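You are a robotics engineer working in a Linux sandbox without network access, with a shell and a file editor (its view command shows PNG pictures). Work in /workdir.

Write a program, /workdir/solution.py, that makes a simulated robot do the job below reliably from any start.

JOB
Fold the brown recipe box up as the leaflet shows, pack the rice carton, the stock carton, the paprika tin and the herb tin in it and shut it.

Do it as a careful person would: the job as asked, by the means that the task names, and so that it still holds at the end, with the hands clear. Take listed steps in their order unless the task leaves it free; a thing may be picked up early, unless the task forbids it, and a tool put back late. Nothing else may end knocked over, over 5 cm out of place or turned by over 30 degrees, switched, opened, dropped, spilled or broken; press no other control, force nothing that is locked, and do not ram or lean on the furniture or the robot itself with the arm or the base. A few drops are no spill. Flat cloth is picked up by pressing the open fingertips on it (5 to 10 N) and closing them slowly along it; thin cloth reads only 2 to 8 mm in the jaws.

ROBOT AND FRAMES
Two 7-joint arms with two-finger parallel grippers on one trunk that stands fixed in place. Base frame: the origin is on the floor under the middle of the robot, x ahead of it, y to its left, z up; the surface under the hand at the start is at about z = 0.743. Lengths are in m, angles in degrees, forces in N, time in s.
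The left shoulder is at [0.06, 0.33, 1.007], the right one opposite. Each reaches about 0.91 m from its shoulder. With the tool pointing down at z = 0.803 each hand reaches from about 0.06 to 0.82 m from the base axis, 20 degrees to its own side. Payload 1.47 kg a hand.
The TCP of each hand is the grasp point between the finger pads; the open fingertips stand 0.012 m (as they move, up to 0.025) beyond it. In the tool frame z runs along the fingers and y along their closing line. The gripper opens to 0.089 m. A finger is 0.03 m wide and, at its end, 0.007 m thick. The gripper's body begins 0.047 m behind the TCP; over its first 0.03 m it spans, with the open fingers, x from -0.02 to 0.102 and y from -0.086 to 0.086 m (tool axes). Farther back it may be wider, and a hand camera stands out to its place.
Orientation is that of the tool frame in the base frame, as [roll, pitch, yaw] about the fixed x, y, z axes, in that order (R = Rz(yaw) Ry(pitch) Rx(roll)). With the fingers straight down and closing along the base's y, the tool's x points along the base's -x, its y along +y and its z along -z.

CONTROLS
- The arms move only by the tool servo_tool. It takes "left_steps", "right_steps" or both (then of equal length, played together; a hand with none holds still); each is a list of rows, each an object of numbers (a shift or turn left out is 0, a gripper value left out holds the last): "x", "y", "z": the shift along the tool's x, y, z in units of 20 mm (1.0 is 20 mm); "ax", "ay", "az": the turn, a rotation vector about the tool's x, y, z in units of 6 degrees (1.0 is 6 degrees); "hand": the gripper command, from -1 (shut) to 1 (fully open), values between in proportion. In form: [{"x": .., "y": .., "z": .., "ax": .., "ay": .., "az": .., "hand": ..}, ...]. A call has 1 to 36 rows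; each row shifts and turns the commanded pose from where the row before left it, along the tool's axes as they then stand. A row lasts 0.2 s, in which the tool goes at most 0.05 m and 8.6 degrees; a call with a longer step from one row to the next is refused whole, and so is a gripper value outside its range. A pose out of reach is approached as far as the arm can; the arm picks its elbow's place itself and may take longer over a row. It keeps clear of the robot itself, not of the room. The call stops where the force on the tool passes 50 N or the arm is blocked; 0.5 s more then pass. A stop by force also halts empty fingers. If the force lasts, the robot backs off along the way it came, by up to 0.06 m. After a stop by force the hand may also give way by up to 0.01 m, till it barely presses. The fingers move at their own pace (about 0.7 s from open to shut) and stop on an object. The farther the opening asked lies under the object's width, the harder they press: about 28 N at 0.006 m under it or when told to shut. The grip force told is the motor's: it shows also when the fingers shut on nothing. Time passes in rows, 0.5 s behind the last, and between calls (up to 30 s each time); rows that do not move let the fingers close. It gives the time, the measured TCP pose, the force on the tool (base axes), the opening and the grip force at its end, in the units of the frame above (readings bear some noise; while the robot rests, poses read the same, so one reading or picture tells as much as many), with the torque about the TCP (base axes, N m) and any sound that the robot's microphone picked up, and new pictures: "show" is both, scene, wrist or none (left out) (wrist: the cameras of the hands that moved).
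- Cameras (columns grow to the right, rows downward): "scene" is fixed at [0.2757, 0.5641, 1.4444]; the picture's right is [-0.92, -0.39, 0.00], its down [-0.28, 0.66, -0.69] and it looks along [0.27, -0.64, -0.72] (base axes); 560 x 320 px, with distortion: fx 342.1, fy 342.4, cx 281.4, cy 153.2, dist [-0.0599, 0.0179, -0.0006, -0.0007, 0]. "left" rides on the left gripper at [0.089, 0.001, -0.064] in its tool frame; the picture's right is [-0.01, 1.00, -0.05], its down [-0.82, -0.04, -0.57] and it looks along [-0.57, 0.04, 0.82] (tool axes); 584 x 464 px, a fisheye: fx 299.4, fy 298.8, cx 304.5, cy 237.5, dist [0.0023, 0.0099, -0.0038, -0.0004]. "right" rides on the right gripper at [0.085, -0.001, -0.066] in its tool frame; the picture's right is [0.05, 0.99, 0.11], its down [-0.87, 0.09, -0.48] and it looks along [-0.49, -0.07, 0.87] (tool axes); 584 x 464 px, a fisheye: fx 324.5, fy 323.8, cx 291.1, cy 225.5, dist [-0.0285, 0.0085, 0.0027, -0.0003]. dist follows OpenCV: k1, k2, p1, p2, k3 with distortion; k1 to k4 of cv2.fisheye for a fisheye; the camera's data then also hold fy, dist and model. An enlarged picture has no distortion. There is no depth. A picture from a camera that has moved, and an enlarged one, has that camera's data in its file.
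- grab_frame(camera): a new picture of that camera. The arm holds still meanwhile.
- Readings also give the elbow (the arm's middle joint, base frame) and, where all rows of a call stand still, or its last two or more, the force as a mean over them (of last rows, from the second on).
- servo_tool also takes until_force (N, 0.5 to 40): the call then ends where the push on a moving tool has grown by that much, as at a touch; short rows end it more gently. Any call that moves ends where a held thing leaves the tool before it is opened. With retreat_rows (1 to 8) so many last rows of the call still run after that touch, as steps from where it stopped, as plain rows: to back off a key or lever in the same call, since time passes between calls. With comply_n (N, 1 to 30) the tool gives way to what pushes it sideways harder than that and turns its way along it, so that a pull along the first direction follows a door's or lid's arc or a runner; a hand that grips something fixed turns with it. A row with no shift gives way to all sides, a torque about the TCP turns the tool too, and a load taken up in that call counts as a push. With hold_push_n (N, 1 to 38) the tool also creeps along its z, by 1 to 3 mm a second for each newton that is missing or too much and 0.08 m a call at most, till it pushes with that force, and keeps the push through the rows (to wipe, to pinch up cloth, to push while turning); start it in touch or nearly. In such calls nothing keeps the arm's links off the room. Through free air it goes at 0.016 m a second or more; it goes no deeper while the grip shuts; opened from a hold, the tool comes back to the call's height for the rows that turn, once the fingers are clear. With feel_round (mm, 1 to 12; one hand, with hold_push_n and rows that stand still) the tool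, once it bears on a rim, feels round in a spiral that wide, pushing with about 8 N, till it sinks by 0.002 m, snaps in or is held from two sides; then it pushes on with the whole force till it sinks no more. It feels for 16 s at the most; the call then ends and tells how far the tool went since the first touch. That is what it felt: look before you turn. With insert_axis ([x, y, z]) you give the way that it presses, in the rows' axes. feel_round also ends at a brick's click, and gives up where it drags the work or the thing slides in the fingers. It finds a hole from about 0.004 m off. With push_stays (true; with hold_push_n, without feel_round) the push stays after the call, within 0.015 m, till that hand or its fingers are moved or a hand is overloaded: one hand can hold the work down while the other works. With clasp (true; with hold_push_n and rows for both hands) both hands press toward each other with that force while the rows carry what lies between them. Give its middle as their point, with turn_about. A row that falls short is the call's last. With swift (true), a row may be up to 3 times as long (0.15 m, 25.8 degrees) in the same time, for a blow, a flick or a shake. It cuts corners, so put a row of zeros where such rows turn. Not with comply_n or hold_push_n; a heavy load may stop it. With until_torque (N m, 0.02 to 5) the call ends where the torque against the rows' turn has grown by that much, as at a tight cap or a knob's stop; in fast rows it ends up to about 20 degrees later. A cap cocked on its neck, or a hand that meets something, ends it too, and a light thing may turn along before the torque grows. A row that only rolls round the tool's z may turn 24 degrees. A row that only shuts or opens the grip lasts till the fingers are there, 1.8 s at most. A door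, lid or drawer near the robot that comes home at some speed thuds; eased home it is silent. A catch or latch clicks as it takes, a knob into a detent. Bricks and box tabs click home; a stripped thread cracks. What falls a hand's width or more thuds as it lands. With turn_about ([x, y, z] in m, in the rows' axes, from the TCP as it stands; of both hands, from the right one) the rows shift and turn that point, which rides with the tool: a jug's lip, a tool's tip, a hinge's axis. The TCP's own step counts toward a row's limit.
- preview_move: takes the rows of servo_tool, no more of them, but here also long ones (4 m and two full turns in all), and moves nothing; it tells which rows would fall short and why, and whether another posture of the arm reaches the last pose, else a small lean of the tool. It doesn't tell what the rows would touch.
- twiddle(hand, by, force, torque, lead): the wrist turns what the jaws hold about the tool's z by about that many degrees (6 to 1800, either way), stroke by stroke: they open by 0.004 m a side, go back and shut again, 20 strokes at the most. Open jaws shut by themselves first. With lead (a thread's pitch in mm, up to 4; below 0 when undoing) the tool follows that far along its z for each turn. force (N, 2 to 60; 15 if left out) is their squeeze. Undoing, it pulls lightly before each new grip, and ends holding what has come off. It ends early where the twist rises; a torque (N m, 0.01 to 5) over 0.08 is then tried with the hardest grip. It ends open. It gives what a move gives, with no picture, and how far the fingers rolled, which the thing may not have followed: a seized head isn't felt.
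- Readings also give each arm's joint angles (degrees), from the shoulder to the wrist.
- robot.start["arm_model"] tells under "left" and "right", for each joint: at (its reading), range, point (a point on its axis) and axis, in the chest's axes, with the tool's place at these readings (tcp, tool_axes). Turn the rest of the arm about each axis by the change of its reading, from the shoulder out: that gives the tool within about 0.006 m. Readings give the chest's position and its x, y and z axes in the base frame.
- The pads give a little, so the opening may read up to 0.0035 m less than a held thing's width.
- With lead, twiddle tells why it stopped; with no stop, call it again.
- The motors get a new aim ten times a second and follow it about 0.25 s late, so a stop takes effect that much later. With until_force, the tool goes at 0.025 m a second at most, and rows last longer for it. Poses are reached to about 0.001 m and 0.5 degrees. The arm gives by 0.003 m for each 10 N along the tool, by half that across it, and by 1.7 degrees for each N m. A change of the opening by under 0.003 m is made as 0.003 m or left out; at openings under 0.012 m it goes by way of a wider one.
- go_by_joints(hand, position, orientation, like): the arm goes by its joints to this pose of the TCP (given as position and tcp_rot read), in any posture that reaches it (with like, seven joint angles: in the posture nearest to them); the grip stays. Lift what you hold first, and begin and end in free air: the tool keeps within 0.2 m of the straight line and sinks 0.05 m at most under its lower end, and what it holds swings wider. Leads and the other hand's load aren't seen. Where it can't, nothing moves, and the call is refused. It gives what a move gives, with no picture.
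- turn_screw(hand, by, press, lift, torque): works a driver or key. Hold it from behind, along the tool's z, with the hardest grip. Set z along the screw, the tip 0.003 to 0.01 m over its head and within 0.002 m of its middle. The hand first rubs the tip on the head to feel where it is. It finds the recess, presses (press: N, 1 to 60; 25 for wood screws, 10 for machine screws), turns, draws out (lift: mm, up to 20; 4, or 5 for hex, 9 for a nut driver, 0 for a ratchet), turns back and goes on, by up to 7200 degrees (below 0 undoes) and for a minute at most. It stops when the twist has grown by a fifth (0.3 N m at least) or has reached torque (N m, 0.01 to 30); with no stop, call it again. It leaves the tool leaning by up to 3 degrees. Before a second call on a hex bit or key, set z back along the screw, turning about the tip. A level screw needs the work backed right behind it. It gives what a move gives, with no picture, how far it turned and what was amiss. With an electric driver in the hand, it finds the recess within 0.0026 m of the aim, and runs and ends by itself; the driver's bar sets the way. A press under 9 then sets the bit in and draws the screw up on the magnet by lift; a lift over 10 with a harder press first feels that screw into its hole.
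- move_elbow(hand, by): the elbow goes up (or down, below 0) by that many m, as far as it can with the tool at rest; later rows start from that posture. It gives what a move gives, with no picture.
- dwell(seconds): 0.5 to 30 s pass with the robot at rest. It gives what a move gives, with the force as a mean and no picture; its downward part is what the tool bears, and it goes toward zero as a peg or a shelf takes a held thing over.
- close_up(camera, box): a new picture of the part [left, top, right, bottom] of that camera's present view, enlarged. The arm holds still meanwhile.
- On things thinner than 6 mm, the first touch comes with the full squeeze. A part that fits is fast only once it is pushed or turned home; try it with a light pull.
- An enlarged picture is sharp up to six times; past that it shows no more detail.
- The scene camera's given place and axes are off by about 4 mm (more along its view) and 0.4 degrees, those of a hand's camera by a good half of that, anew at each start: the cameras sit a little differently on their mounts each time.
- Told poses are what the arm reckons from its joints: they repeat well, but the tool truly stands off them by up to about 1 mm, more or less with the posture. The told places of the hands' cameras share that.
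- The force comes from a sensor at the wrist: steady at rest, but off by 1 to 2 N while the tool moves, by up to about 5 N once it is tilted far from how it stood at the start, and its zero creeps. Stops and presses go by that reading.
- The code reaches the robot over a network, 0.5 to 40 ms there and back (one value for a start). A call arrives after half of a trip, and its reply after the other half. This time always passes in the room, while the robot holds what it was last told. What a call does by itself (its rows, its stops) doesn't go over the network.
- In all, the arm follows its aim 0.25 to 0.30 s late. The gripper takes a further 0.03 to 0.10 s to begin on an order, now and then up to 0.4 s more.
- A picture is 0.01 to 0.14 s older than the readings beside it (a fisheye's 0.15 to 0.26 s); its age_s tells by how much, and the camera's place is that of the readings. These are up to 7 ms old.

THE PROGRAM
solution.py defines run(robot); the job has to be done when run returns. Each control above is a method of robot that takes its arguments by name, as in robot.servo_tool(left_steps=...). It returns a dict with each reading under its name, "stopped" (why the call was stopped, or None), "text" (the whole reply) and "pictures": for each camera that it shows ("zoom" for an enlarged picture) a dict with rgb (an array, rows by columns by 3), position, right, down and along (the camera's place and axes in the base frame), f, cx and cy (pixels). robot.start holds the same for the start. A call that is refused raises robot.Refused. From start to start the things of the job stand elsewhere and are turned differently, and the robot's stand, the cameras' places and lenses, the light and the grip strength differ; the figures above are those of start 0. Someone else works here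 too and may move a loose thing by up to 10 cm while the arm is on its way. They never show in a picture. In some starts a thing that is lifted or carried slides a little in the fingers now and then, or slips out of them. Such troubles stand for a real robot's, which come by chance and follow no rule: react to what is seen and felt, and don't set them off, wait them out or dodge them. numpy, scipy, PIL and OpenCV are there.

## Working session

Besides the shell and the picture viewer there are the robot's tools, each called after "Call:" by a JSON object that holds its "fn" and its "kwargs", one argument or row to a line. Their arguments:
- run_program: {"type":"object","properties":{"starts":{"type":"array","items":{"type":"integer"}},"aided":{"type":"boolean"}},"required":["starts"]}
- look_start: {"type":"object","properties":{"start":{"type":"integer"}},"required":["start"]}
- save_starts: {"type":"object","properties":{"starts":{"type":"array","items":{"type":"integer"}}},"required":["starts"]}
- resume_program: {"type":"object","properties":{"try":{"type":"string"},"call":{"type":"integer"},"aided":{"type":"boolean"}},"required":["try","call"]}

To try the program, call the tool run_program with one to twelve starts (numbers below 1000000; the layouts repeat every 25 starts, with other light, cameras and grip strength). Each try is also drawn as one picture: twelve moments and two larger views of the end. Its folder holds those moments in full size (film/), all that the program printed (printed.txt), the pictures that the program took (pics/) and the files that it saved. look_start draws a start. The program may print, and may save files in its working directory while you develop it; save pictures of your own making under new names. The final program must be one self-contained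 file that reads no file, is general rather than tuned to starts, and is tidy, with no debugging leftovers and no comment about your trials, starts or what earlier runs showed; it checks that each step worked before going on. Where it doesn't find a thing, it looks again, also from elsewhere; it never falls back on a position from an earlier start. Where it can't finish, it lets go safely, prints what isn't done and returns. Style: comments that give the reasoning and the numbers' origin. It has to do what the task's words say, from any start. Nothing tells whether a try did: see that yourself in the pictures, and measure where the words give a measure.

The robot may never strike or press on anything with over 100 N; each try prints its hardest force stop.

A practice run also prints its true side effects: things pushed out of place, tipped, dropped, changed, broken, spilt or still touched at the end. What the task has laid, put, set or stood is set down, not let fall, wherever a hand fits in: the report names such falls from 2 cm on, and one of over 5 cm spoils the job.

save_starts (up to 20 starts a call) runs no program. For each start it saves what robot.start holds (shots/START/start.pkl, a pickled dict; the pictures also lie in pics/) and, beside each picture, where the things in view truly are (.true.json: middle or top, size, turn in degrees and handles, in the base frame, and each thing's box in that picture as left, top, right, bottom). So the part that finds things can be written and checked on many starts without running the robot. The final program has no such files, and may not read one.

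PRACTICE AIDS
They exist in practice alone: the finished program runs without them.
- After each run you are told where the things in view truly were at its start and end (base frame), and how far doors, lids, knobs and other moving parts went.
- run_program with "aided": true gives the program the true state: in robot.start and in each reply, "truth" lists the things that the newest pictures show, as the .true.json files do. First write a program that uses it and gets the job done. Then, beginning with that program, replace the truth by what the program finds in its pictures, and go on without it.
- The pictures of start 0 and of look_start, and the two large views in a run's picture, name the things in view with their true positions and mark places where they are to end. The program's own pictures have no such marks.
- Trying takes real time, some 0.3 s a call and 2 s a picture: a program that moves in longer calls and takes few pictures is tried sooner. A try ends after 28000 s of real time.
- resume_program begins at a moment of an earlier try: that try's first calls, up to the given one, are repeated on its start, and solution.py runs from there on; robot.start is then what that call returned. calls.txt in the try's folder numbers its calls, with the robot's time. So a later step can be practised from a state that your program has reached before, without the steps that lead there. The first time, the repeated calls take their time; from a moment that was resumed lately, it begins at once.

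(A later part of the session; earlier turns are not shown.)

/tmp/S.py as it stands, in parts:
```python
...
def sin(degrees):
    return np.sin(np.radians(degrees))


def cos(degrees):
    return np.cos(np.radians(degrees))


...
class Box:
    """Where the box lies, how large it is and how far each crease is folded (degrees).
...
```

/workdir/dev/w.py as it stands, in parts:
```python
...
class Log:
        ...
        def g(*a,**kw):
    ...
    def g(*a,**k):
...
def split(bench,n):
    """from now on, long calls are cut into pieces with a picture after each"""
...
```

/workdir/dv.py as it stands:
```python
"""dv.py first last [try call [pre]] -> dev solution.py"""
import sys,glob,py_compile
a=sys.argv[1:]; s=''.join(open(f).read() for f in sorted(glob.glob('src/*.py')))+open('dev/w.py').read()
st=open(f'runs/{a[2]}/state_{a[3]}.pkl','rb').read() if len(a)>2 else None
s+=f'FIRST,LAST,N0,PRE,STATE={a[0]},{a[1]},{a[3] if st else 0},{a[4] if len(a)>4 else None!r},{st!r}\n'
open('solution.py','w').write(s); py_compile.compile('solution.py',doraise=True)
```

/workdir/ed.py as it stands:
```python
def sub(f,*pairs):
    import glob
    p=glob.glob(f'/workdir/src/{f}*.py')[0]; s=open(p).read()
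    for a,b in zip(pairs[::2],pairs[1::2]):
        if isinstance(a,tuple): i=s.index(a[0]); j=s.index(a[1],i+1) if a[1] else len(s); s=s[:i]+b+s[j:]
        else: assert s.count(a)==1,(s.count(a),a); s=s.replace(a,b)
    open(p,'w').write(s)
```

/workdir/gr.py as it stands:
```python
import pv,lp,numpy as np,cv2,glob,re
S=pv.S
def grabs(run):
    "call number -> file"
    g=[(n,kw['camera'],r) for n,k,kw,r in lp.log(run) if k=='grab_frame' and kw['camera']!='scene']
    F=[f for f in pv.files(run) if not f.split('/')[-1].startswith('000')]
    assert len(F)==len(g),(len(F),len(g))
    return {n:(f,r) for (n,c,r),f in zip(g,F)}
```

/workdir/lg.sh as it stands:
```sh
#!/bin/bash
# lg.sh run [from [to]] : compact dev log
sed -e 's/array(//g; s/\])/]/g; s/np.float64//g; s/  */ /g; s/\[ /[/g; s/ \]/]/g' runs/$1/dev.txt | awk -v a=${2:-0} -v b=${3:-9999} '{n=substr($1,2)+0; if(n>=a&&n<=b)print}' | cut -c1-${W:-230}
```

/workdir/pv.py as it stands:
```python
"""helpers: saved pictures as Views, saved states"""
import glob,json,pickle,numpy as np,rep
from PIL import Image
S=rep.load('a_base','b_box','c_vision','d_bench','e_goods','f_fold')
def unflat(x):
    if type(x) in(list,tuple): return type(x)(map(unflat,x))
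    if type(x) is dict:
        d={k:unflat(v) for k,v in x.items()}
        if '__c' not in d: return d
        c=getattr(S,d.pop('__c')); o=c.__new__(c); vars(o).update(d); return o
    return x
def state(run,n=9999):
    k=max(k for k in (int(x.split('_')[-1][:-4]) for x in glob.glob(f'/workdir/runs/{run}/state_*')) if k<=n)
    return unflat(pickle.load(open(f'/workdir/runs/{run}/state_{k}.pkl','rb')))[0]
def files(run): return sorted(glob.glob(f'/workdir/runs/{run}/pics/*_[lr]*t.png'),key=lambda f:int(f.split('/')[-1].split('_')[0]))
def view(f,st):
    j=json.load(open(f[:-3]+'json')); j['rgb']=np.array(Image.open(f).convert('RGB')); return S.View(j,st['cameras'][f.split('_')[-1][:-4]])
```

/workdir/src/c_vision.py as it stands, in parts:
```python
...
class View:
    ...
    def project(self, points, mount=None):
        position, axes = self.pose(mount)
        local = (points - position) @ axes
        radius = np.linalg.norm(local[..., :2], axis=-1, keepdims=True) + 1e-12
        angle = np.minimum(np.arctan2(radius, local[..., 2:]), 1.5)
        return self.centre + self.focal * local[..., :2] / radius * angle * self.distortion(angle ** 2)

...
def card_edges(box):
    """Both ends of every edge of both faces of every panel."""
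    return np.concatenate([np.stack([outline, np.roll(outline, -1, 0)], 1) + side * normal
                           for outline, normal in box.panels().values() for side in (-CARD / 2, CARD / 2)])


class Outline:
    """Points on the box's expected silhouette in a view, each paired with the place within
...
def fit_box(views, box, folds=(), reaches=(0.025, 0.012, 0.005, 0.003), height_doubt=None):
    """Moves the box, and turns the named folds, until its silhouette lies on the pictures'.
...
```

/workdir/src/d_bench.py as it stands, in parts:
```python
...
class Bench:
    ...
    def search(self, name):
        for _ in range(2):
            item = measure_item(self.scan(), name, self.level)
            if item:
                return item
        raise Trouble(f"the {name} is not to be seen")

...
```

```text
truly, at the start (base frame, m): brown recipe box middle [0.437, 0.144, 0.735], turned -84.0 degrees; rice carton middle [0.381, 0.431, 0.748], turned -116.0 degrees; brown recipe box inside top [0.441, 0.145, 0.736], turned -84.0 degrees; stock carton middle [0.629, 0.39, 0.745], turned 0.0 degrees; paprika tin middle [0.628, -0.096, 0.747], turned -134.0 degrees; herb tin middle [0.479, -0.181, 0.747], turned -118.0 degrees; brown recipe box left wall top middle [0.418, 0.311, 0.735], turned to 0.0 degrees (shut 90.0, open 0.0); brown recipe box left inner wall middle [0.415, 0.344, 0.735], turned to 0.0 degrees (shut 90.0, open 0.0); brown recipe box left outer wall middle [0.422, 0.278, 0.735], turned to 0.0 degrees (shut 90.0, open 0.0); brown recipe box left back ear middle [0.523, 0.289, 0.735], turned to 0.0 degrees (shut 90.0, open 0.0); brown recipe box left front ear middle [0.321, 0.266, 0.735], turned to -0.0 degrees (shut 90.0, open 0.0); brown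 recipe box right front ear middle [0.35, 0.0, 0.735], turned to -0.0 degrees (shut 90.0, open 0.0); brown recipe box right wall top middle [0.455, -0.023, 0.735], turned to 0.0 degrees (shut 90.0, open 0.0); brown recipe box left lid wing middle [0.629, 0.282, 0.735], turned to 0.0 degrees (shut 90.0, open 0.0); brown recipe box right inner wall middle [0.458, -0.055, 0.735], turned to 0.0 degrees (shut 90.0, open 0.0); brown recipe box right outer wall middle [0.451, 0.01, 0.735], turned to 0.0 degrees (shut 90.0, open 0.0)
truly, at the end (base frame, m): brown recipe box right wall top middle [0.499, -0.053, 0.794], turned to 92.9 degrees (shut 90.0, open 0.0); brown recipe box left wall top middle [0.475, 0.149, 0.794], turned to 94.1 degrees (shut 90.0, open 0.0); brown recipe box right lid wing middle [0.499, -0.043, 0.77], turned to 94.0 degrees (shut 90.0, open 0.0); brown recipe box left lid wing middle [0.477, 0.14, 0.77], turned to 93.4 degrees (shut 90.0, open 0.0); brown recipe box right outer wall middle [0.5, -0.056, 0.765], turned to 89.6 degrees (shut 90.0, open 0.0); brown recipe box right inner wall middle [0.499, -0.049, 0.765], turned to 86.4 degrees (shut 90.0, open 0.0); brown recipe box left outer wall middle [0.475, 0.152, 0.765], turned to 89.6 degrees (shut 90.0, open 0.0); brown recipe box left inner wall middle [0.476, 0.145, 0.764], turned to 85.2 degrees (shut 90.0, open 0.0); brown recipe box front wall middle [0.414, 0.039, 0.764], turned to 89.4 degrees (shut 90.0, open 0.0); brown recipe box lid middle [0.489, 0.048, 0.792], turned to 91.5 degrees (shut 90.0, open 0.0); brown recipe box tuck flap middle [0.418, 0.04, 0.763], turned to 88.0 degrees (shut 90.0, open 0.0); brown recipe box back wall middle [0.56, 0.057, 0.765], turned to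 90.4 degrees (shut 90.0, open 0.0)
truly, parts that move: brown recipe box left wall top turns from 90 (shut) to 0 (open) degrees: 0 at the start, 0 to 98.5 on the way, 94.1 at the end; brown recipe box left inner wall turns from 90 (shut) to 0 (open) degrees: 0 at the start, 0 to 108.3 on the way, 85.2 at the end; brown recipe box left outer wall turns from 90 (shut) to 0 (open) degrees: 0 at the start, -0.2 to 90.4 on the way, 89.6 at the end; brown recipe box left back ear turns from 90 (shut) to 0 (open) degrees: 0 at the start, -0.2 to 149.4 on the way, 89.6 at the end; brown recipe box left front ear turns from 90 (shut) to 0 (open) degrees: -0 at the start, -0 to 164.6 on the way, 89.6 at the end; brown recipe box right front ear turns from 90 (shut) to 0 (open) degrees: -0 at the start, -0 to 164.6 on the way, 89.6 at the end; brown recipe box right wall top turns from 90 (shut) to 0 (open) degrees: 0 at the start, 0 to 97.4 on the way, 92.9 at the end; brown recipe box left lid wing turns from 90 (shut) to 0 (open) degrees: 0 at the start, 0 to 169.7 on the way, 93.4 at the end
The box is folded, packed and shut.

start 225: the program ran to its end; ended at 838 s after 416 calls; force stops 0; side effects: none; picture: runs/060_start225/film.png
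truly, at the start (base frame, m): brown recipe box middle [0.5, -0.021, 0.745], turned -118.0 degrees; rice carton middle [0.494, 0.267, 0.759], turned -88.0 degrees; brown recipe box inside top [0.504, -0.023, 0.746], turned -118.0 degrees; stock carton middle [0.667, 0.204, 0.756], turned 137.0 degrees; paprika tin middle [0.413, -0.347, 0.759], turned -99.0 degrees; herb tin middle [0.656, -0.356, 0.759], turned -96.0 degrees; brown recipe box right inner wall middle [0.405, -0.204, 0.745], turned to 0.0 degrees (shut 90.0, open 0.0); brown recipe box right wall top middle [0.421, -0.174, 0.745], turned to 0.0 degrees (shut 90.0, open 0.0); brown recipe box left front ear middle [0.477, 0.14, 0.745], turned to -0.0 degrees (shut 90.0, open 0.0); brown recipe box right outer wall middle [0.437, -0.143, 0.745], turned to 0.0 degrees (shut 90.0, open 0.0); brown recipe box right back ear middle [0.524, -0.182, 0.745], turned to 0.0 degrees (shut 90.0, open 0.0); brown recipe box front wall middle [0.415, 0.024, 0.745], turned to 0.0 degrees (shut 90.0, open 0.0); brown recipe box right front ear middle [0.354, -0.094, 0.745], turned to -0.0 degrees (shut 90.0, open 0.0); brown recipe box left outer wall middle [0.564, 0.1, 0.745], turned to 0.0 degrees (shut 90.0, open 0.0); brown recipe box left wall top middle [0.58, 0.131, 0.745], turned to 0.0 degrees (shut 90.0, open 0.0); brown recipe box left inner wall middle [0.596, 0.162, 0.745], turned to 0.0 degrees (shut 90.0, open 0.0)
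truly, at the end (base frame, m): brown recipe box right wall top middle [0.489, -0.149, 0.808], turned to 92.8 degrees (shut 90.0, open 0.0); brown recipe box left wall top middle [0.493, 0.056, 0.807], turned to 93.2 degrees (shut 90.0, open 0.0); brown recipe box right lid wing middle [0.489, -0.139, 0.782], turned to 94.5 degrees (shut 90.0, open 0.0); brown recipe box left lid wing middle [0.493, 0.044, 0.782], turned to 97.2 degrees (shut 90.0, open 0.0); brown recipe box right outer wall middle [0.489, -0.153, 0.776], turned to 89.6 degrees (shut 90.0, open 0.0); brown recipe box left outer wall middle [0.493, 0.059, 0.776], turned to 89.6 degrees (shut 90.0, open 0.0); brown recipe box right inner wall middle [0.489, -0.146, 0.776], turned to 86.5 degrees (shut 90.0, open 0.0); brown recipe box left inner wall middle [0.493, 0.052, 0.776], turned to 86.2 degrees (shut 90.0, open 0.0); brown recipe box lid middle [0.492, -0.047, 0.805], turned to 91.5 degrees (shut 90.0, open 0.0); brown recipe box front wall middle [0.425, -0.046, 0.776], turned to 89.5 degrees (shut 90.0, open 0.0); brown recipe box tuck flap middle [0.428, -0.046, 0.775], turned to 88.1 degrees (shut 90.0, open 0.0); brown recipe box back wall middle [0.556, -0.048, 0.776], turned to 90.6 degrees (shut 90.0, open 0.0)
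truly, parts that move: brown recipe box right inner wall turns from 90 (shut) to 0 (open) degrees: 0 at the start, 0 to 110.1 on the way, 86.5 at the end; brown recipe box right wall top turns from 90 (shut) to 0 (open) degrees: 0 at the start, 0 to 96.5 on the way, 92.8 at the end; brown recipe box left front ear turns from 90 (shut) to 0 (open) degrees: -0 at the start, -0 to 163.2 on the way, 89.6 at the end; brown recipe box right outer wall turns from 90 (shut) to 0 (open) degrees: 0 at the start, 0 to 90.4 on the way, 89.6 at the end; brown recipe box right back ear turns from 90 (shut) to 0 (open) degrees: 0 at the start, -0.1 to 144.1 on the way, 89.6 at the end; brown recipe box front wall turns from 90 (shut) to 0 (open) degrees: 0 at the start, -4.4 to 127.8 on the way, 89.5 at the end; brown recipe box right front ear turns from 90 (shut) to 0 (open) degrees: -0 at the start, -0 to 166.8 on the way, 89.6 at the end; brown recipe box left outer wall turns from 90 (shut) to 0 (open) degrees: 0 at the start, 0 to 90.4 on the way, 89.6 at the end
The box is folded, packed and shut.

start 226: the program ran to its end; ended at 755 s after 379 calls; force stops 0; side effects: none; picture: runs/060_start226/film.png
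truly, at the start (base frame, m): brown recipe box middle [0.49, 0.046, 0.736], turned -77.0 degrees; rice carton middle [0.471, -0.263, 0.751], turned -81.0 degrees; brown recipe box inside top [0.495, 0.047, 0.738], turned -77.0 degrees; stock carton middle [0.515, 0.347, 0.747], turned -89.0 degrees; paprika tin middle [0.616, -0.232, 0.749], turned -88.0 degrees; herb tin middle [0.69, 0.31, 0.749], turned -93.0 degrees; brown recipe box right front ear middle [0.42, -0.111, 0.736], turned to -0.0 degrees (shut 90.0, open 0.0); brown recipe box right outer wall middle [0.521, -0.091, 0.736], turned to 0.0 degrees (shut 90.0, open 0.0); brown recipe box right wall top middle [0.529, -0.126, 0.736], turned to 0.0 degrees (shut 90.0, open 0.0); brown recipe box right inner wall middle [0.537, -0.16, 0.736], turned to 0.0 degrees (shut 90.0, open 0.0); brown recipe box front wall middle [0.389, 0.023, 0.736], turned to 0.0 degrees (shut 90.0, open 0.0); brown recipe box right back ear middle [0.621, -0.066, 0.736], turned to 0.0 degrees (shut 90.0, open 0.0); brown recipe box left inner wall middle [0.444, 0.251, 0.736], turned to 0.0 degrees (shut 90.0, open 0.0); brown recipe box left wall top middle [0.452, 0.217, 0.736], turned to 0.0 degrees (shut 90.0, open 0.0); brown recipe box left outer wall middle [0.46, 0.182, 0.736], turned to 0.0 degrees (shut 90.0, open 0.0); brown recipe box left front ear middle [0.359, 0.157, 0.736], turned to -0.0 degrees (shut 90.0, open 0.0)
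truly, at the end (base frame, m): brown recipe box right wall top middle [0.49, -0.071, 0.8], turned to 93.2 degrees (shut 90.0, open 0.0); brown recipe box left wall top middle [0.5, 0.139, 0.8], turned to 94.0 degrees (shut 90.0, open 0.0); brown recipe box right lid wing middle [0.491, -0.061, 0.774], turned to 93.8 degrees (shut 90.0, open 0.0); brown recipe box left lid wing middle [0.5, 0.13, 0.774], turned to 91.6 degrees (shut 90.0, open 0.0); brown recipe box right outer wall middle [0.49, -0.074, 0.769], turned to 89.6 degrees (shut 90.0, open 0.0); brown recipe box left outer wall middle [0.5, 0.142, 0.769], turned to 89.6 degrees (shut 90.0, open 0.0); brown recipe box right inner wall middle [0.49, -0.067, 0.768], turned to 86.2 degrees (shut 90.0, open 0.0); brown recipe box left inner wall middle [0.5, 0.135, 0.768], turned to 85.4 degrees (shut 90.0, open 0.0); brown recipe box lid middle [0.496, 0.034, 0.798], turned to 91.5 degrees (shut 90.0, open 0.0); brown recipe box front wall middle [0.422, 0.037, 0.768], turned to 89.4 degrees (shut 90.0, open 0.0); brown recipe box tuck flap middle [0.425, 0.037, 0.767], turned to 88.0 degrees (shut 90.0, open 0.0); brown recipe box back wall middle [0.567, 0.03, 0.769], turned to 90.4 degrees (shut 90.0, open 0.0)
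truly, parts that move: brown recipe box right front ear turns from 90 (shut) to 0 (open) degrees: -0 at the start, -0 to 162.8 on the way, 89.6 at the end; brown recipe box right outer wall turns from 90 (shut) to 0 (open) degrees: 0 at the start, -0.2 to 90.4 on the way, 89.6 at the end; brown recipe box right wall top turns from 90 (shut) to 0 (open) degrees: 0 at the start, 0 to 98.1 on the way, 93.2 at the end; brown recipe box right inner wall turns from 90 (shut) to 0 (open) degrees: 0 at the start, 0 to 109 on the way, 86.2 at the end; brown recipe box front wall turns from 90 (shut) to 0 (open) degrees: 0 at the start, -5.1 to 126.5 on the way, 89.4 at the end; brown recipe box right back ear turns from 90 (shut) to 0 (open) degrees: 0 at the start, -0.1 to 143.6 on the way, 89.6 at the end; brown recipe box left inner wall turns from 90 (shut) to 0 (open) degrees: 0 at the start, 0 to 108.9 on the way, 85.4 at the end; brown recipe box left wall top turns from 90 (shut) to 0 (open) degrees: 0 at the start, 0 to 97.6 on the way, 94 at the end
The box is folded, packed and shut.

start 227: the program ran to its end; ended at 791 s after 411 calls; force stops 0; side effects: none; picture: runs/060_start227/film.png
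truly, at the start (base frame, m): brown recipe box middle [0.507, -0.148, 0.742], turned -81.0 degrees; rice carton middle [0.513, 0.185, 0.756], turned -92.0 degrees; brown recipe box inside top [0.511, -0.147, 0.744], turned -81.0 degrees; stock carton middle [0.427, -0.437, 0.755], turned -93.0 degrees; paprika tin middle [0.669, 0.111, 0.755], turned -97.0 degrees; herb tin middle [0.639, -0.361, 0.755], turned -96.0 degrees; brown recipe box left wall top middle [0.478, 0.03, 0.742], turned to 0.0 degrees (shut 90.0, open 0.0); brown recipe box left inner wall middle [0.472, 0.064, 0.742], turned to 0.0 degrees (shut 90.0, open 0.0); brown recipe box left outer wall middle [0.484, -0.005, 0.742], turned to 0.0 degrees (shut 90.0, open 0.0); brown recipe box left front ear middle [0.387, -0.026, 0.742], turned to -0.0 degrees (shut 90.0, open 0.0); brown recipe box left back ear middle [0.582, 0.006, 0.742], turned to 0.0 degrees (shut 90.0, open 0.0); brown recipe box right front ear middle [0.432, -0.302, 0.742], turned to -0.0 degrees (shut 90.0, open 0.0); brown recipe box right wall top middle [0.536, -0.326, 0.742], turned to 0.0 degrees (shut 90.0, open 0.0); brown recipe box right outer wall middle [0.531, -0.291, 0.742], turned to 0.0 degrees (shut 90.0, open 0.0); brown recipe box right inner wall middle [0.542, -0.36, 0.742], turned to 0.0 degrees (shut 90.0, open 0.0); brown recipe box front wall middle [0.408, -0.164, 0.742], turned to 0.0 degrees (shut 90.0, open 0.0)
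truly, at the end (base frame, m): brown recipe box left wall top middle [0.502, 0.065, 0.806], turned to 93.8 degrees (shut 90.0, open 0.0); brown recipe box right wall top middle [0.48, -0.152, 0.806], turned to 90.3 degrees (shut 90.0, open 0.0); brown recipe box left lid wing middle [0.502, 0.057, 0.78], turned to 90.2 degrees (shut 90.0, open 0.0); brown recipe box right lid wing middle [0.481, -0.143, 0.78], turned to 93.5 degrees (shut 90.0, open 0.0); brown recipe box left outer wall middle [0.503, 0.069, 0.774], turned to 89.6 degrees (shut 90.0, open 0.0); brown recipe box left inner wall middle [0.502, 0.062, 0.774], turned to 85.5 degrees (shut 90.0, open 0.0); brown recipe box right outer wall middle [0.479, -0.155, 0.774], turned to 89.6 degrees (shut 90.0, open 0.0); brown recipe box right inner wall middle [0.48, -0.148, 0.775], turned to 89.1 degrees (shut 90.0, open 0.0); brown recipe box lid middle [0.492, -0.043, 0.804], turned to 91.5 degrees (shut 90.0, open 0.0); brown recipe box front wall middle [0.423, -0.036, 0.774], turned to 89.5 degrees (shut 90.0, open 0.0); brown recipe box tuck flap middle [0.426, -0.037, 0.773], turned to 88.1 degrees (shut 90.0, open 0.0); brown recipe box back wall middle [0.559, -0.05, 0.774], turned to 90.5 degrees (shut 90.0, open 0.0)
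truly, parts that move: brown recipe box left wall top turns from 90 (shut) to 0 (open) degrees: 0 at the start, 0 to 98.1 on the way, 93.8 at the end; brown recipe box left inner wall turns from 90 (shut) to 0 (open) degrees: 0 at the start, 0 to 110 on the way, 85.5 at the end; brown recipe box left outer wall turns from 90 (shut) to 0 (open) degrees: 0 at the start, 0 to 90.4 on the way, 89.6 at the end; brown recipe box left front ear turns from 90 (shut) to 0 (open) degrees: -0 at the start, -0 to 164.3 on the way, 89.6 at the end; brown recipe box left back ear turns from 90 (shut) to 0 (open) degrees: 0 at the start, -0.1 to 147.1 on the way, 89.6 at the end; brown recipe box right front ear turns from 90 (shut) to 0 (open) degrees: -0 at the start, -0 to 165.2 on the way, 89.6 at the end; brown recipe box right wall top turns from 90 (shut) to 0 (open) degrees: 0 at the start, 0 to 95.7 on the way, 90.3 at the end; brown recipe box right outer wall turns from 90 (shut) to 0 (open) degrees: 0 at the start, 0 to 90.4 on the way, 89.6 at the end
The box is folded, packed and shut.
```

```bash
cd /workdir && python sm.py 060; for r in 208 230; do ./lg.sh 060_start$r | grep -v '#' | sed -n '/fold_sides/,$p' | cut -c1-190; done
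```

```text
208 207 419s |LASkASkslsl|W|E|Scuprouprott  Stopped: the tabs of the right side wall are not in their slots
212 436 806s |LASkASkASkslslslsl|W|E|S|P/k/ppkv/kv/kD|G|Ztk  OK
218 368 746s |LASkASkslsl|W|E|S|P/kv/kv/kv/k|G|Ztk  OK
220 389 760s |LASkASkslsl|W|E|S|P/kv/ppkv/kv/k|G|Ztk  OK
224 395 768s |LASkASkslsl|W|E|S|P/kv/ppkv/kv/k|G|Ztk  OK
225 416 838s |LASkASkASkslslsl|W|E|Snn|P/kv/kv/kv/kD|G|Ztk  OK
226 379 755s |LASkASkslsl|W|E|S|P/kv/pykv/kv/k|G|Ztk  OK
227 411 791s |LASpykASkslsl|W|E|S|P/kv/kv/kv/pypkD|G|Ztk  OK
230 217 440s |LASkASkslsl|W|E|S  Stopped: the tabs of the right side wall are not in their slots
234 422 865s |LASksl|W|E|Sncupcuprouprott|P/pypkv/kv/ASkkv/kD|G|Ztk  OK
235 405 838s |LASkASkslsl|W|E|Snn|P/kv/kv/kv/pyk|G|Ztk  OK
241 367 744s |LASkASkslsl|W|E|S|P/kv/kv/kv/k|G|Ztk  OK
[145 319s] > fold_sides
[145 319s] > clamp_ears left
[151 334s] fit 1 0.74 at [505. 23.2] -3.6 err ([-0. , 0.2], 0.4, 0) back=81(+5) front=86(+0) lbe=89(-2) lfe=89(-2) rfe=91(-4)
[151 334s] > stand_side_up right
[159 354s] > roll_side_in right
[170 368s] fit 1 0.81 at [508.3 24.2] -3.0 err ([0.3, 0.2], 0.0, 0) back=83(+3) front=86(+0) lfe=89(-2) rbe=90(+0) rfe=90(+0) ri=119(-29) rlw=10 ro=90(-0) rt=61(+29)
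[170 368s] > stand_side_up left
[177 385s] > roll_side_in left
[183 395s] > seat_tabs left 2
[192 403s] > seat_tabs right 4
[207 419s] end {'right lid wing': 10, 'left lid wing': 0, 'right inner': 71, 'left top': 94, 'right top': 36, 'left inner': 85, 'lid': 0, 'left outer': 90, 'left front ear': 90, 'right front
[145 316s] > fold_sides
[145 316s] > nudge_back_wall left
[155 341s] fit 2 0.94 at [474.6 44.5] 7.0 err ([0.6, -0.5], 0.0, 0) front=76(+1) lbe=86(+1) lfe=89(-2) llw=10 rbe=81(+6) rfe=88(-1)
[155 341s] > clamp_ears left
[161 355s] fit 1 0.82 at [476.5 44.4] 6.7 err ([1.5, 0.4], -0.3, 0) back=83(+3) front=86(-0) lbe=91(-4) lfe=91(-4) llw=10 rfe=88(-1)
[161 355s] > stand_side_up right
[168 375s] > roll_side_in right
[180 391s] fit 1 0.90 at [479.1 47.8] 7.0 err ([1.1, 1.8], 0.0, 0) back=84(+2) front=86(-0) lfe=89(-2) llw=9 rbe=90(+0) rfe=90(+0) ri=111(-21) ro=90(+0) rt=69(+21)
[180 391s] > stand_side_up left
[187 408s] > roll_side_in left
[193 417s] > seat_tabs left 2
[202 425s] > seat_tabs right 4
[217 440s] end {'left lid wing': 9, 'right lid wing': 0, 'right inner': 67, 'left top': 92, 'right top': 39, 'lid': 0, 'tuck': 0, 'left inner': 88, 'left outer': 90, 'left front ear': 90}
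```

```bash
cd /workdir && cat > ck.py <<'E'
import sys,glob,re,lp,pv
for d in sorted(sum((glob.glob(f'runs/{p}*') for p in sys.argv[1:]),[])):
    r=d[5:]; L=open(d+'/dev.txt').read().split('\n')
    ev=[(int(m[1])+.5,m[2][:2]+m[3][0].upper()) for l in L if (m:=re.search(r'\[(\d+) .*> (nudge|clamp|stand_s|roll|seat)\w* (\w+)',l))]
    if not ev: continue
    c=next(int(n) for n,e in ev if e[:2]=='cl'); f=pv.state(r,c)['box'].folds
    for n,k,kw,x in lp.log(r):
        if 'click' in str(x.get('heard','')) and n<ev[-1][0]+12: ev.insert(0,(n,'!'*str(x['heard']).count('click')))
        if k=='grab_frame' and c-2<n<ev[-1][0]:
            T={t['name'][17:]:round(t['now']) for t in x.get('truth') or [] if 'now' in t}
            s=''.join(f'{a}{T[b]}' for a,b in(('f','front wall'),('b','back wall'),('t','right wall top')) if T.get(b))
            ev.insert(0,(n,s))
    print(r,'f%.0f b%.0f:'%(f['front'],f['back']),' '.join(e for _,e in sorted(ev)))
E
python ck.py 056 058 059 060
```

```text
056_start205 f77 b75: nuL f76 f76 clL f85b82 stR roR f86b84t68 stL roL seL !! seR
056_start207 f76 b74: nuL f75 f75 clL f85b84 stR roR f85b84t69 stL roL seL !! seR !!
056_start209 f76 b70: nuL f76 f76 clL f86b80 stR roR f87b83t60 stL roL seL !! seR
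056_start210 f75 b74: nuL f75 f75 clL f85b86 stR roR f85b85t71 stL roL seL !! seR !!
056_start211 f76 b72: nuL f76 f76 clL f87b84 stR roR f87b84t70 stL roL seL !! seR !!
056_start213 f76 b73: nuL f75 f75 clL f86b86 stR roR f85b86t71 stL roL seL !! seR !!
056_start214 f76 b74: nuL f76 f76 clL f86b84 stR roR f86b84t72 stL roL seL !! seR !!
056_start215 f76 b73: nuL f75 f75 clL f87b85 stR roR f86b85t72 stL roL seL !! seR !!
056_start216 f76 b77: nuL f76 f76 clL f85b84 stR roR f84b84t70 stL roL seL !! seR !!
056_start217 f76 b76: nuL f75 f75 clL f85b86 stR roR f85b86t70 stL roL seL !! seR !!
056_start219 f77 b74: nuL f76 f76 clL f86b83 stR roR f86b84t70 stL roL seL !! seR !!
056_start221 f76 b73: nuL f76 f76 clL f87b88 stR roR f86b87t72 stL roL seL !! seR !!
058_start209 f76 b75: nuL nuL nuL f76 f76 clL f85b86 stR roR f85b86t72 stL roL seL !! seR !!
059_start205 f77 b76: nuL f76 f76 clL f86b85 stR roR f86b85t70 stL roL seL !! seR !!
060_start208 f74 b75: f74 f74 clL f86b81 stR roR f86b83t61 stL roL seL !! seR
060_start212 f75 b77: nuL f74 f74 clL f85b88 stR roR f85b87t72 stL roL seL !! seR !!
060_start218 f76 b78: nuL f75 f75 clL f85b87 stR roR f85b87t71 stL roL seL !! seR !!
060_start220 f76 b76: nuL f75 f75 clL f86b87 stR roR f86b86t73 stL roL seL !! seR !!
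060_start224 f76 b75: nuL f76 f76 clL f86b87 stR roR f86b86t73 stL roL seL !! seR !!
060_start225 f77 b77: nuL nuL nuL f76 f76 clL f86b86 stR roR f85b86t70 stL roL seL !! seR !!
060_start226 f76 b76: nuL f75 f75 clL f87b87 stR roR f86b87t73 stL roL seL !! seR !!
060_start227 f75 b76: nuL f74 f74 clL f86b87 stR roR f85b86t71 stL roL seL !! seR !!
060_start230 f77 b76: nuL f76 f76 clL f86b83 stR roR f86b84t69 stL roL seL !! seR
060_start234 f75 b74: nuL f75 f75 clL f87b86 stR f75 f75 clL f85b87 stR roR f85b86t71 stL roL seL !! seR !!
060_start235 f76 b75: nuL nuL nuL f75 f75 clL f86b86 stR roR f86b86t70 stL roL seL !! seR !!
060_start241 f76 b76: nuL f75 f75 clL f86b88 stR roR f86b87t72 stL roL seL !! seR !!
```

```bash
cd /workdir; python lp.py 060_start208 146 150 l; python lp.py 060_start230 156 160 l; python lp.py 060_start230 169 208 r | cut -c1-70 | sed -n '1,10p;32,40p'
```

```text
[215.5 133.2  57.2] [504.2  22.9 743.7] -3.3
146 327s 36r |L -105.7 -1.8 102.1 w36.0 g0 F 0.3 -0.4 0.5  
147 329s 8r |L -105.4 0.1 17.7 w36.0 g0 F 0.3 -0.1 0.4  
148 330s 1r |L -105.2 0.2 17.5 w3.2 g18 F 0.4 0.0 0.3  
149 332s 8r |L -103.9 2.3 4.8 w2.7 g18 F -0.5 -4.6 15.4  
150 334s 3r |L -103.9 2.3 4.7 w2.7 g18 F -0.4 -4.7 15.4  
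[209.2 133.4  67.1] [474.6  44.5 751. ] 7.0
156 349s 36r |L -101.5 -2.7 101.3 w36.1 g0 F 0.4 0.2 -0.1  
157 351s 8r |L -101.4 -0.7 15.6 w36.1 g0 F 0.2 -0.0 -0.3  
158 352s 1r |L -101.2 -0.6 15.3 w3.0 g25 F 0.5 0.2 -0.2  
159 354s 7r |L -99.2 1.0 4.5 w2.7 g25 F -1.2 -4.9 16.8  
160 355s 3r |L -99.2 1.1 4.5 w2.7 g25 F -1.2 -5.0 16.6  
[209.2 133.4  67.1] [479.1  47.8 751. ] 7.0
169 377s 7r |R 92.8 -25.5 80.5 w56.2 g0 F -1.0 -0.4 2.7  
170 379s 5r |R 92.1 -25.0 61.9 w60.0 g0 F -0.2 0.2 3.7  
171 382s 10r |R 94.6 -24.4 15.3 w30.0 g1 F -0.8 -0.1 1.3  stopped in r
172 383s 1r |R 94.7 -24.4 15.2 w30.0 g1 F -0.1 0.0 2.9  
173 384s 5r |R 104.6 -24.9 15.0 w9.5 g3 F 1.4 -0.7 0.2  
174 385s 1r |R 104.7 -24.6 15.2 w9.1 g28 F 2.0 0.1 -0.2  
175 386s 1r |R 104.8 -24.1 14.2 w9.5 g28 F 3.6 0.3 4.2  
176 387s 1r |R 104.9 -24.2 14.2 w9.5 g28 F 4.8 -1.3 8.3  
177 388s 1r |R 103.4 -24.1 14.4 w9.5 g28 F 3.9 -2.0 8.7  
200 424s 1r |R 101.3 -21.6 13.9 w9.1 g28 F -0.6 1.3 8.3  
201 424s 1r |R 101.3 -21.6 13.9 w9.1 g28 F -0.4 0.6 8.3  
202 425s 1r |R 101.3 -21.5 13.9 w9.1 g28 F -0.6 0.9 8.3  
203 426s 1r |R 101.5 -21.9 13.9 w9.1 g28 F -2.5 1.5 -0.3  
204 427s 1r |R 102.2 -22.6 16.0 w45.2 g0 F -1.0 0.1 1.6  
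205 428s 4r |R 98.1 -12.7 79.7 w0.0 g22 F -0.3 0.4 1.0  
206 430s 0r |R 98.0 -13.1 79.5 w0.0 g23 F -0.6 0.1 1.0  
207 430s 1r |R 97.7 -13.5 73.5 w0.0 g23 F 0.2 -0.0 1.4  
208 431s 1r |R 97.7 -13.3 69.4 w0.0 g22 F 0.4 -1.5 5.4  
```

```bash
cd /workdir && ls runs/057* | head -20 | tr '\n' ' '; grep -h -A32 "^def flatten_top" runs/057*/*.py | head -60; ./lg.sh $(basename runs/057*) | grep -v '#' | cut -c1-170 | tail -12
```

```text
calls.txt dev.txt film film.png log.pkl pics printed.txt solution.py state_126.pkl state_135.pkl state_141.pkl state_153.pkl state_163.pkl state_183.pkl state_189.pkl state_199.pkl def flatten_top(bench, hand):
    """The top strip's two creases share the bend as their strengths happen to be. If the strip
    stays steep, the tabs pass over their slots without catching; so it is pressed flat first."""
    arms, box, resting = bench.arms, bench.box, bench.arms.aim[hand]
    above = box.pose(hand, box.at(hand, box.length / 2 - 0.007, box.width / 2 - BEFORE_LID, box.height + 0.012))
    arms.move(hand, above, step=0.012)
    bench.press_down(hand, 24, 0.024)
    arms.move(hand, above, resting, step=0.007)


def roll_side_in(bench, hand):
    """The fingers open astride the wall: the inner pad swings the inner wall down, and the outer
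    one closes in once it is below the wall's top."""
    arms, box = bench.arms, bench.box
    out, hinge = box.way(hand, 1, 0, 0), box.at(hand, box.length / 2, 0, 0)

    def astride(angle):
        pad = on_inner_wall(box, hand, angle, np.interp(angle, (80, 115, 150), (0.036, 0.039, box.height - 0.0085)))
        pad = pad + UP * FINGER_END * max(0, cos(angle))
        opening = (hinge - pad) @ out + CARD / 2 + np.interp(angle, (105, 125), (0.013, 0.0))
        return box.pose(hand, pad + out * opening / 2, opening=opening)

    arms.move(hand, astride(80), step=0.004)
    for first, last in ((80, 105), (105, 160)):
        arms.move(hand, *[astride(angle) for angle in sweep(first, last, 6)])
        if np.linalg.norm(arms.force(hand)) > 15:
            raise Trouble(f"the {hand} inner wall jams")
    # The tabs scrape along the floor over the last 20 degrees; a lift of 6 mm eases them.
    arms.move(hand, *[astride(angle).moved(UP * 0.0003 * (angle - 160)) for angle in sweep(160, 180, 4)])
    arms.move(hand, arms.aim[hand].opened(0.0))
    for _ in range(15):
        # Three layers of card, and the wall stays hooked.
        if arms.measured(hand).opening < 0.0105:
[126 0s] > nudge_back_wall left
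[135 312s] fit 2 0.85 at [520.3 -41.4] -4.7 err ([0.3, -0.4], 0.3, 0) front=76(+1) lbe=86(+1) lfe=89(-2) rbe=83(+4) rfe=90(-3) rlw=10
[135 312s] > clamp_ears left
[141 327s] fit 1 0.81 at [524. -43.1] -5.4 err ([2. , -1.1], -0.4, 0) back=80(+5) front=87(-2) lbe=90(-3) lfe=90(-4) rfe=90(-3)
[141 327s] > stand_side_up right
[153 353s] > roll_side_in right
[163 367s] fit 1 0.81 at [524.5 -41.7] -5.2 err ([0.5, 0.3], -0.2, 0) back=83(+2) front=87(-2) lfe=89(-2) rbe=90(+0) rfe=90(+0) ri=120(-30) rlw=10 ro=90(-0) rt=60(+30)
[163 367s] > stand_side_up left
[183 396s] > roll_side_in left
[189 406s] > seat_tabs left 2
[199 415s] > seat_tabs right 4
[240 468s] end {'right lid wing': 10, 'lid': 0, 'left lid wing': 0, 'left top': 87, 'right inner': 26, 'tuck': 0, 'right front ear': 71, 'left inner': 92, 'left outer': 9
```

```bash
cd /workdir && cat > /tmp/t.py <<'E'
import sys,glob,re,lp,pv,numpy as np
for d in sorted(sum((glob.glob(f'runs/{p}*') for p in sys.argv[1:]),[])):
    r=d[5:]; L=open(d+'/dev.txt').read()
    c=int(re.search(r'\[(\d+) .*> clamp',L)[1]); b=pv.state(r,c)['box']; o=[]
    for n,k,kw,x in lp.log(r):
        if k=='grab_frame' and c-2<n<c+8:
            T={t['name'][17:]:t for t in x.get('truth') or []}
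            B=T.get('') 
            if not B: continue
            w=np.array([np.cos(np.radians(B['yaw']+90)),np.sin(np.radians(B['yaw']+90)),0])
            for nm in('lid','back wall','left back ear','right back ear'):
                if nm in T:
                    v=np.array(T[nm]['centre'])-B['centre']; o.append(f"{n-c}{nm[0]}{nm[-1]}:{np.degrees(np.arctan2(v[2],v@w-b.width/2)):.0f}/{T[nm].get('tilt')}")
        if n==c+3: o.append('g%.0f'%x['left_grasp_force'])
    print(r,'f%.0f b%.0f'%(b.folds['front'],b.folds['back']),*o)
E
PYTHONSTARTUP= python -c "import sys;sys.argv=['','060'];exec(open('/tmp/t.py').read())"
```

```text
060_start208 f74 b75 -1lr:173/None -1rr:169/None 0lr:173/None 0rr:169/None g18 6ld:135/None 6bl:173/None 6lr:174/None
060_start212 f75 b77 -1lr:161/None -1rr:41/None 0lr:161/None 0rr:41/None g0 7ld:86/None 7bl:76/None 7lr:167/None
060_start218 f76 b78 -1lr:177/None -1rr:176/None 0lr:177/None 0rr:176/None g25 6ld:159/None 6bl:177/None 6lr:178/None
060_start220 f76 b76 -1lr:137/None -1rr:171/None 0lr:137/None 0rr:171/None g0 7ld:119/None 7bl:164/None 7lr:149/None
060_start224 f76 b75 -1lr:175/None -1rr:175/None 0lr:175/None 0rr:175/None g18 6ld:155/None 6bl:176/None 6lr:176/None
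060_start225 f77 b77 -1lr:175/None -1rr:174/None 0lr:175/None 0rr:174/None g25 6ld:151/None 6bl:175/None 6lr:176/None
060_start226 f76 b76 -1lr:173/None -1rr:173/None 0lr:173/None 0rr:173/None g25 6ld:146/None 6bl:174/None 6lr:175/None
060_start227 f75 b76 -1lr:174/None -1rr:173/None 0lr:174/None 0rr:173/None g22 6ld:148/None 6bl:174/None 6lr:175/None
060_start230 f77 b76 -1lr:174/None -1rr:173/None 0lr:174/None 0rr:173/None g25 6ld:151/None 6bl:175/None 6lr:175/None
060_start234 f75 b74 -1lr:174/None -1rr:172/None 0lr:174/None 0rr:172/None g25 6ld:148/None 6bl:174/None 6lr:175/None
060_start235 f76 b75 -1lr:176/None -1rr:175/None 0lr:176/None 0rr:175/None g25 6ld:156/None 6bl:176/None 6lr:177/None
060_start241 f76 b76 -1lr:176/None -1rr:175/None 0lr:176/None 0rr:175/None g25 6ld:156/None 6bl:176/None 6lr:177/None
```

```bash
cd /workdir && sed -i "s/B=T.get('') /B=next((t for t in x.get('truth') or [] if t['name']=='brown recipe box'),0)/; s/c-2<n/c-1<n/; s/\/{T\[nm\].get('tilt')}//" /tmp/t.py; python -c "import sys;sys.argv=['','060'];exec(open('/tmp/t.py').read())"
```

```text
060_start208 f74 b75 0lr:117 0rr:118 g18 6ld:81 6bl:81 6lr:129
060_start212 f75 b77 0lr:125 0rr:125 g0 7ld:87 7bl:88 7lr:137
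060_start218 f76 b78 0lr:125 0rr:123 g25 6ld:87 6bl:89 6lr:135
060_start220 f76 b76 0lr:119 0rr:117 g0 7ld:87 7bl:87 7lr:130
060_start224 f76 b75 0lr:119 0rr:119 g18 6ld:87 6bl:87 6lr:132
060_start225 f77 b77 0lr:120 0rr:120 g25 6ld:86 6bl:86 6lr:130
060_start226 f76 b76 0lr:122 0rr:121 g25 6ld:87 6bl:88 6lr:133
060_start227 f75 b76 0lr:121 0rr:120 g22 6ld:87 6bl:87 6lr:132
060_start230 f77 b76 0lr:117 0rr:116 g25 6ld:83 6bl:83 6lr:127
060_start234 f75 b74 0lr:118 0rr:118 g25 6ld:86 6bl:86 6lr:130
060_start235 f76 b75 0lr:121 0rr:122 g25 6ld:86 6bl:85 6lr:132
060_start241 f76 b76 0lr:126 0rr:125 g25 6ld:87 6bl:88 6lr:137
```

```bash
cd /workdir && cat > ov.py <<'E'
"""ov.py run call...: overlay of the state's box"""
import gr,pv,cv2,numpy as np
S=pv.S
def draw(v,box):
    im=v.rgb.astype(np.uint8).copy()
    o=S.Outline(v,box,0.004)
    for e in S.card_edges(box)[::1]:
        P=v.project(np.linspace(e[0],e[1],8)); cv2.polylines(im,[np.int32(P*8)],False,(0,255,255),1,cv2.LINE_AA,3)
    im=(im*0.35+v.rgb*0.65).astype(np.uint8)
    for t in o.targets: cv2.circle(im,tuple(np.int32(t)),1,(255,0,0),-1)
    return im
if __name__=='__main__':
    import sys
    ims=[]
    for a in sys.argv[1:]:
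        r,n=a.split(':'); n=int(n); g=gr.grabs(r); st=pv.state(r,n+1); ims.append(draw(pv.view(g[n][0],st),st['box'])[60:400])
    cv2.imwrite('/tmp/m.png',np.vstack([np.hstack(ims[i:i+2]) for i in range(0,len(ims),2)])[...,::-1])
E
python ov.py 060_start208:144 060_start208:145 060_start230:154 060_start230:155
```

```text
(no output)
```

View /tmp/m.png

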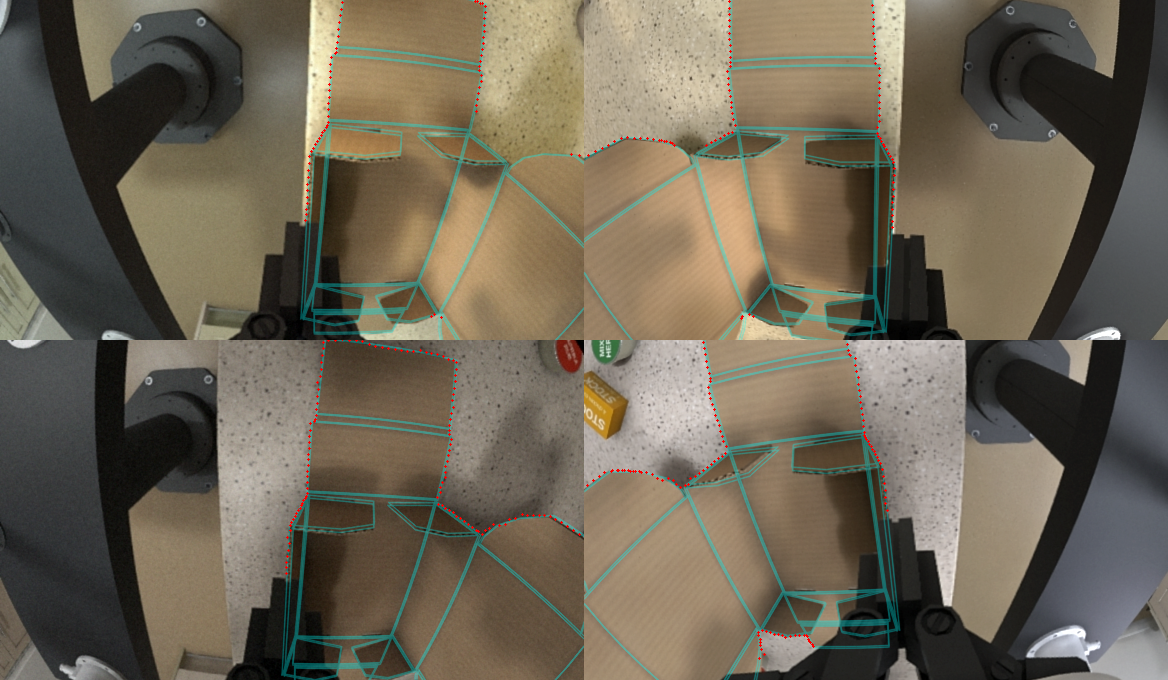

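```bash
cd /workdir && cat > bw.py <<'E'
import sys,glob,re,lp,pv,gr,numpy as np
S=pv.S; E=[]
for d in sorted(sum((glob.glob(f'runs/{p}*') for p in sys.argv[1:]),[])):
    r=d[5:]; L=open(d+'/dev.txt').read()
    c=int(re.search(r'\[(\d+) .*> clamp',L)[1]); st=pv.state(r,c); b=st['box']; g=gr.grabs(r)
    hand=re.search(r'> raise_back_wall (\w+)',L)[1]
    T=lambda ns:{t['name'][17:]:t['now'] for n in ns for t in g[n][1].get('truth') or [] if 'now' in t}
    a=T([c-1,c]); p=T([min(n for n in g if n>c)]); true=p['back wall']-p['front wall']+a['front wall']
    V=[pv.view(g[n][0],st) for n in(c-1,c)]; e=[]
    for f,fit in (({'lid':-1},S.WALLS),({'lid':-1,hand+' wing':10},S.WALLS),({'lid':0,hand+' wing':10},S.WALLS),({'lid':0,hand+' wing':10},S.WALLS+(hand+' wing',)),({'lid':0,hand+' wing':10},S.WALLS+(hand+' wing','lid'))):
        x,sh=S.fit_box(V,S.Box(b.origin,b.heading,b.size,{**b.folds,'back':75,**f}),fit); e.append(x.folds['back']-true)
    print(r[9:],'%.1f'%true,'lid',p.get('lid'),'wing',a.get(hand+' lid wing'),np.round(e,1)); E.append(e)
print(np.mean(E,0),np.std(E,0))
E
python bw.py 056 060
```

```text
205 73.0 lid -0.2 wing 11.1 [1.9 1.6 1.2 1.1 1.5]
207 73.7 lid -0.0 wing 8.6 [-0.1 -0.2 -0.4 -0.2  0.6]
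209 69.0 lid -0.1 wing 9.5 [1.1 1.1 0.8 0.8 1.3]
210 75.0 lid -0.1 wing 9.1 [-0.2 -0.6 -0.5 -0.3 -1.2]
211 73.0 lid 0.0 wing 9.2 [ 1.5  1.   0.8  1.1 -0.6]
213 75.9 lid -0.6 wing 9.7 [-1.2 -1.2 -1.4 -1.4 -2.6]
214 74.5 lid -0.0 wing 10.6 [ 2.1  0.5  0.2  0.2 -0.4]
215 73.6 lid 0.0 wing 9.9 [-0.2 -0.5 -0.8 -0.8 -1. ]
216 74.7 lid -0.3 wing 5.1 [2.7 1.2 1.3 2.3 2.2]
217 76.0 lid -0.1 wing 9.2 [ 0.2 -0.4 -0.5 -0.3 -0.5]
219 73.7 lid 0.0 wing 8.9 [ 1.1 -0.2 -0.4  0.4 -0. ]
221 76.2 lid 0.1 wing 7.3 [-1.  -1.4 -1.8 -1.5 -2.9]
208 68.9 lid 0.1 wing 9.9 [6.5 2.6 2.1 2.4 2.5]
212 76.5 lid -0.3 wing 7.2 [ 0.2  0.1 -0.  -0.   0.4]
218 77.0 lid 0.1 wing 8.8 [ 0.7 -0.4 -0.7 -0.4 -1. ]
220 76.0 lid -0.1 wing 11.1 [-0.2 -0.6 -0.8 -1.  -1.1]
224 75.9 lid 0.0 wing 9.0 [-0.6 -0.8 -0.7 -0.8 -0.9]
225 76.4 lid -0.4 wing 10.9 [ 0.1 -2.4 -2.6 -3.4 -4.1]
226 75.2 lid -0.5 wing 9.3 [ 0.2  0.  -0.1 -0.5 -0.1]
227 75.8 lid -0.1 wing 9.5 [ 0.4  0.2 -0.1 -0.3 -0.4]
230 73.1 lid -0.1 wing 9.5 [2.8 1.  0.7 1.5 1.6]
234 74.6 lid -0.1 wing 9.3 [-0.2 -0.6 -1.1 -0.8 -1.7]
235 75.5 lid -0.0 wing 9.4 [-0.6 -0.7 -1.  -0.7 -3. ]
241 76.4 lid -0.6 wing 4.0 [-0.1 -1.6 -1.9 -1.3 -1.1]
[ 0.7 -0.1 -0.3 -0.2 -0.5] [1.6 1.1 1.1 1.2 1.6]
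```

```bash
cd /workdir && python - <<'E'
from ed import sub
sub('f_','    box.folds.update(back=74, lid=-1)\n','    # The wing keeps a little of its bend, which a fit would otherwise put down to the wall.\n    box.folds.update({"back": 74, hand + " wing": 9})\n',
'min(86.5 - np.mean(angles), 89.5 - max(angles))','min(88.3 - np.mean(angles), 90.5 - max(angles))','under 83 its ear','under 85 its ear','box.folds.update(front=86, back=86)','box.folds.update(front=87, back=87)')
E
python dv.py 4 4 060_start208 145 "bench.box.folds.update({'lid':0,'right wing':9}); bench.locate(HANDS,WALLS)"
```

```text
(no output)
```

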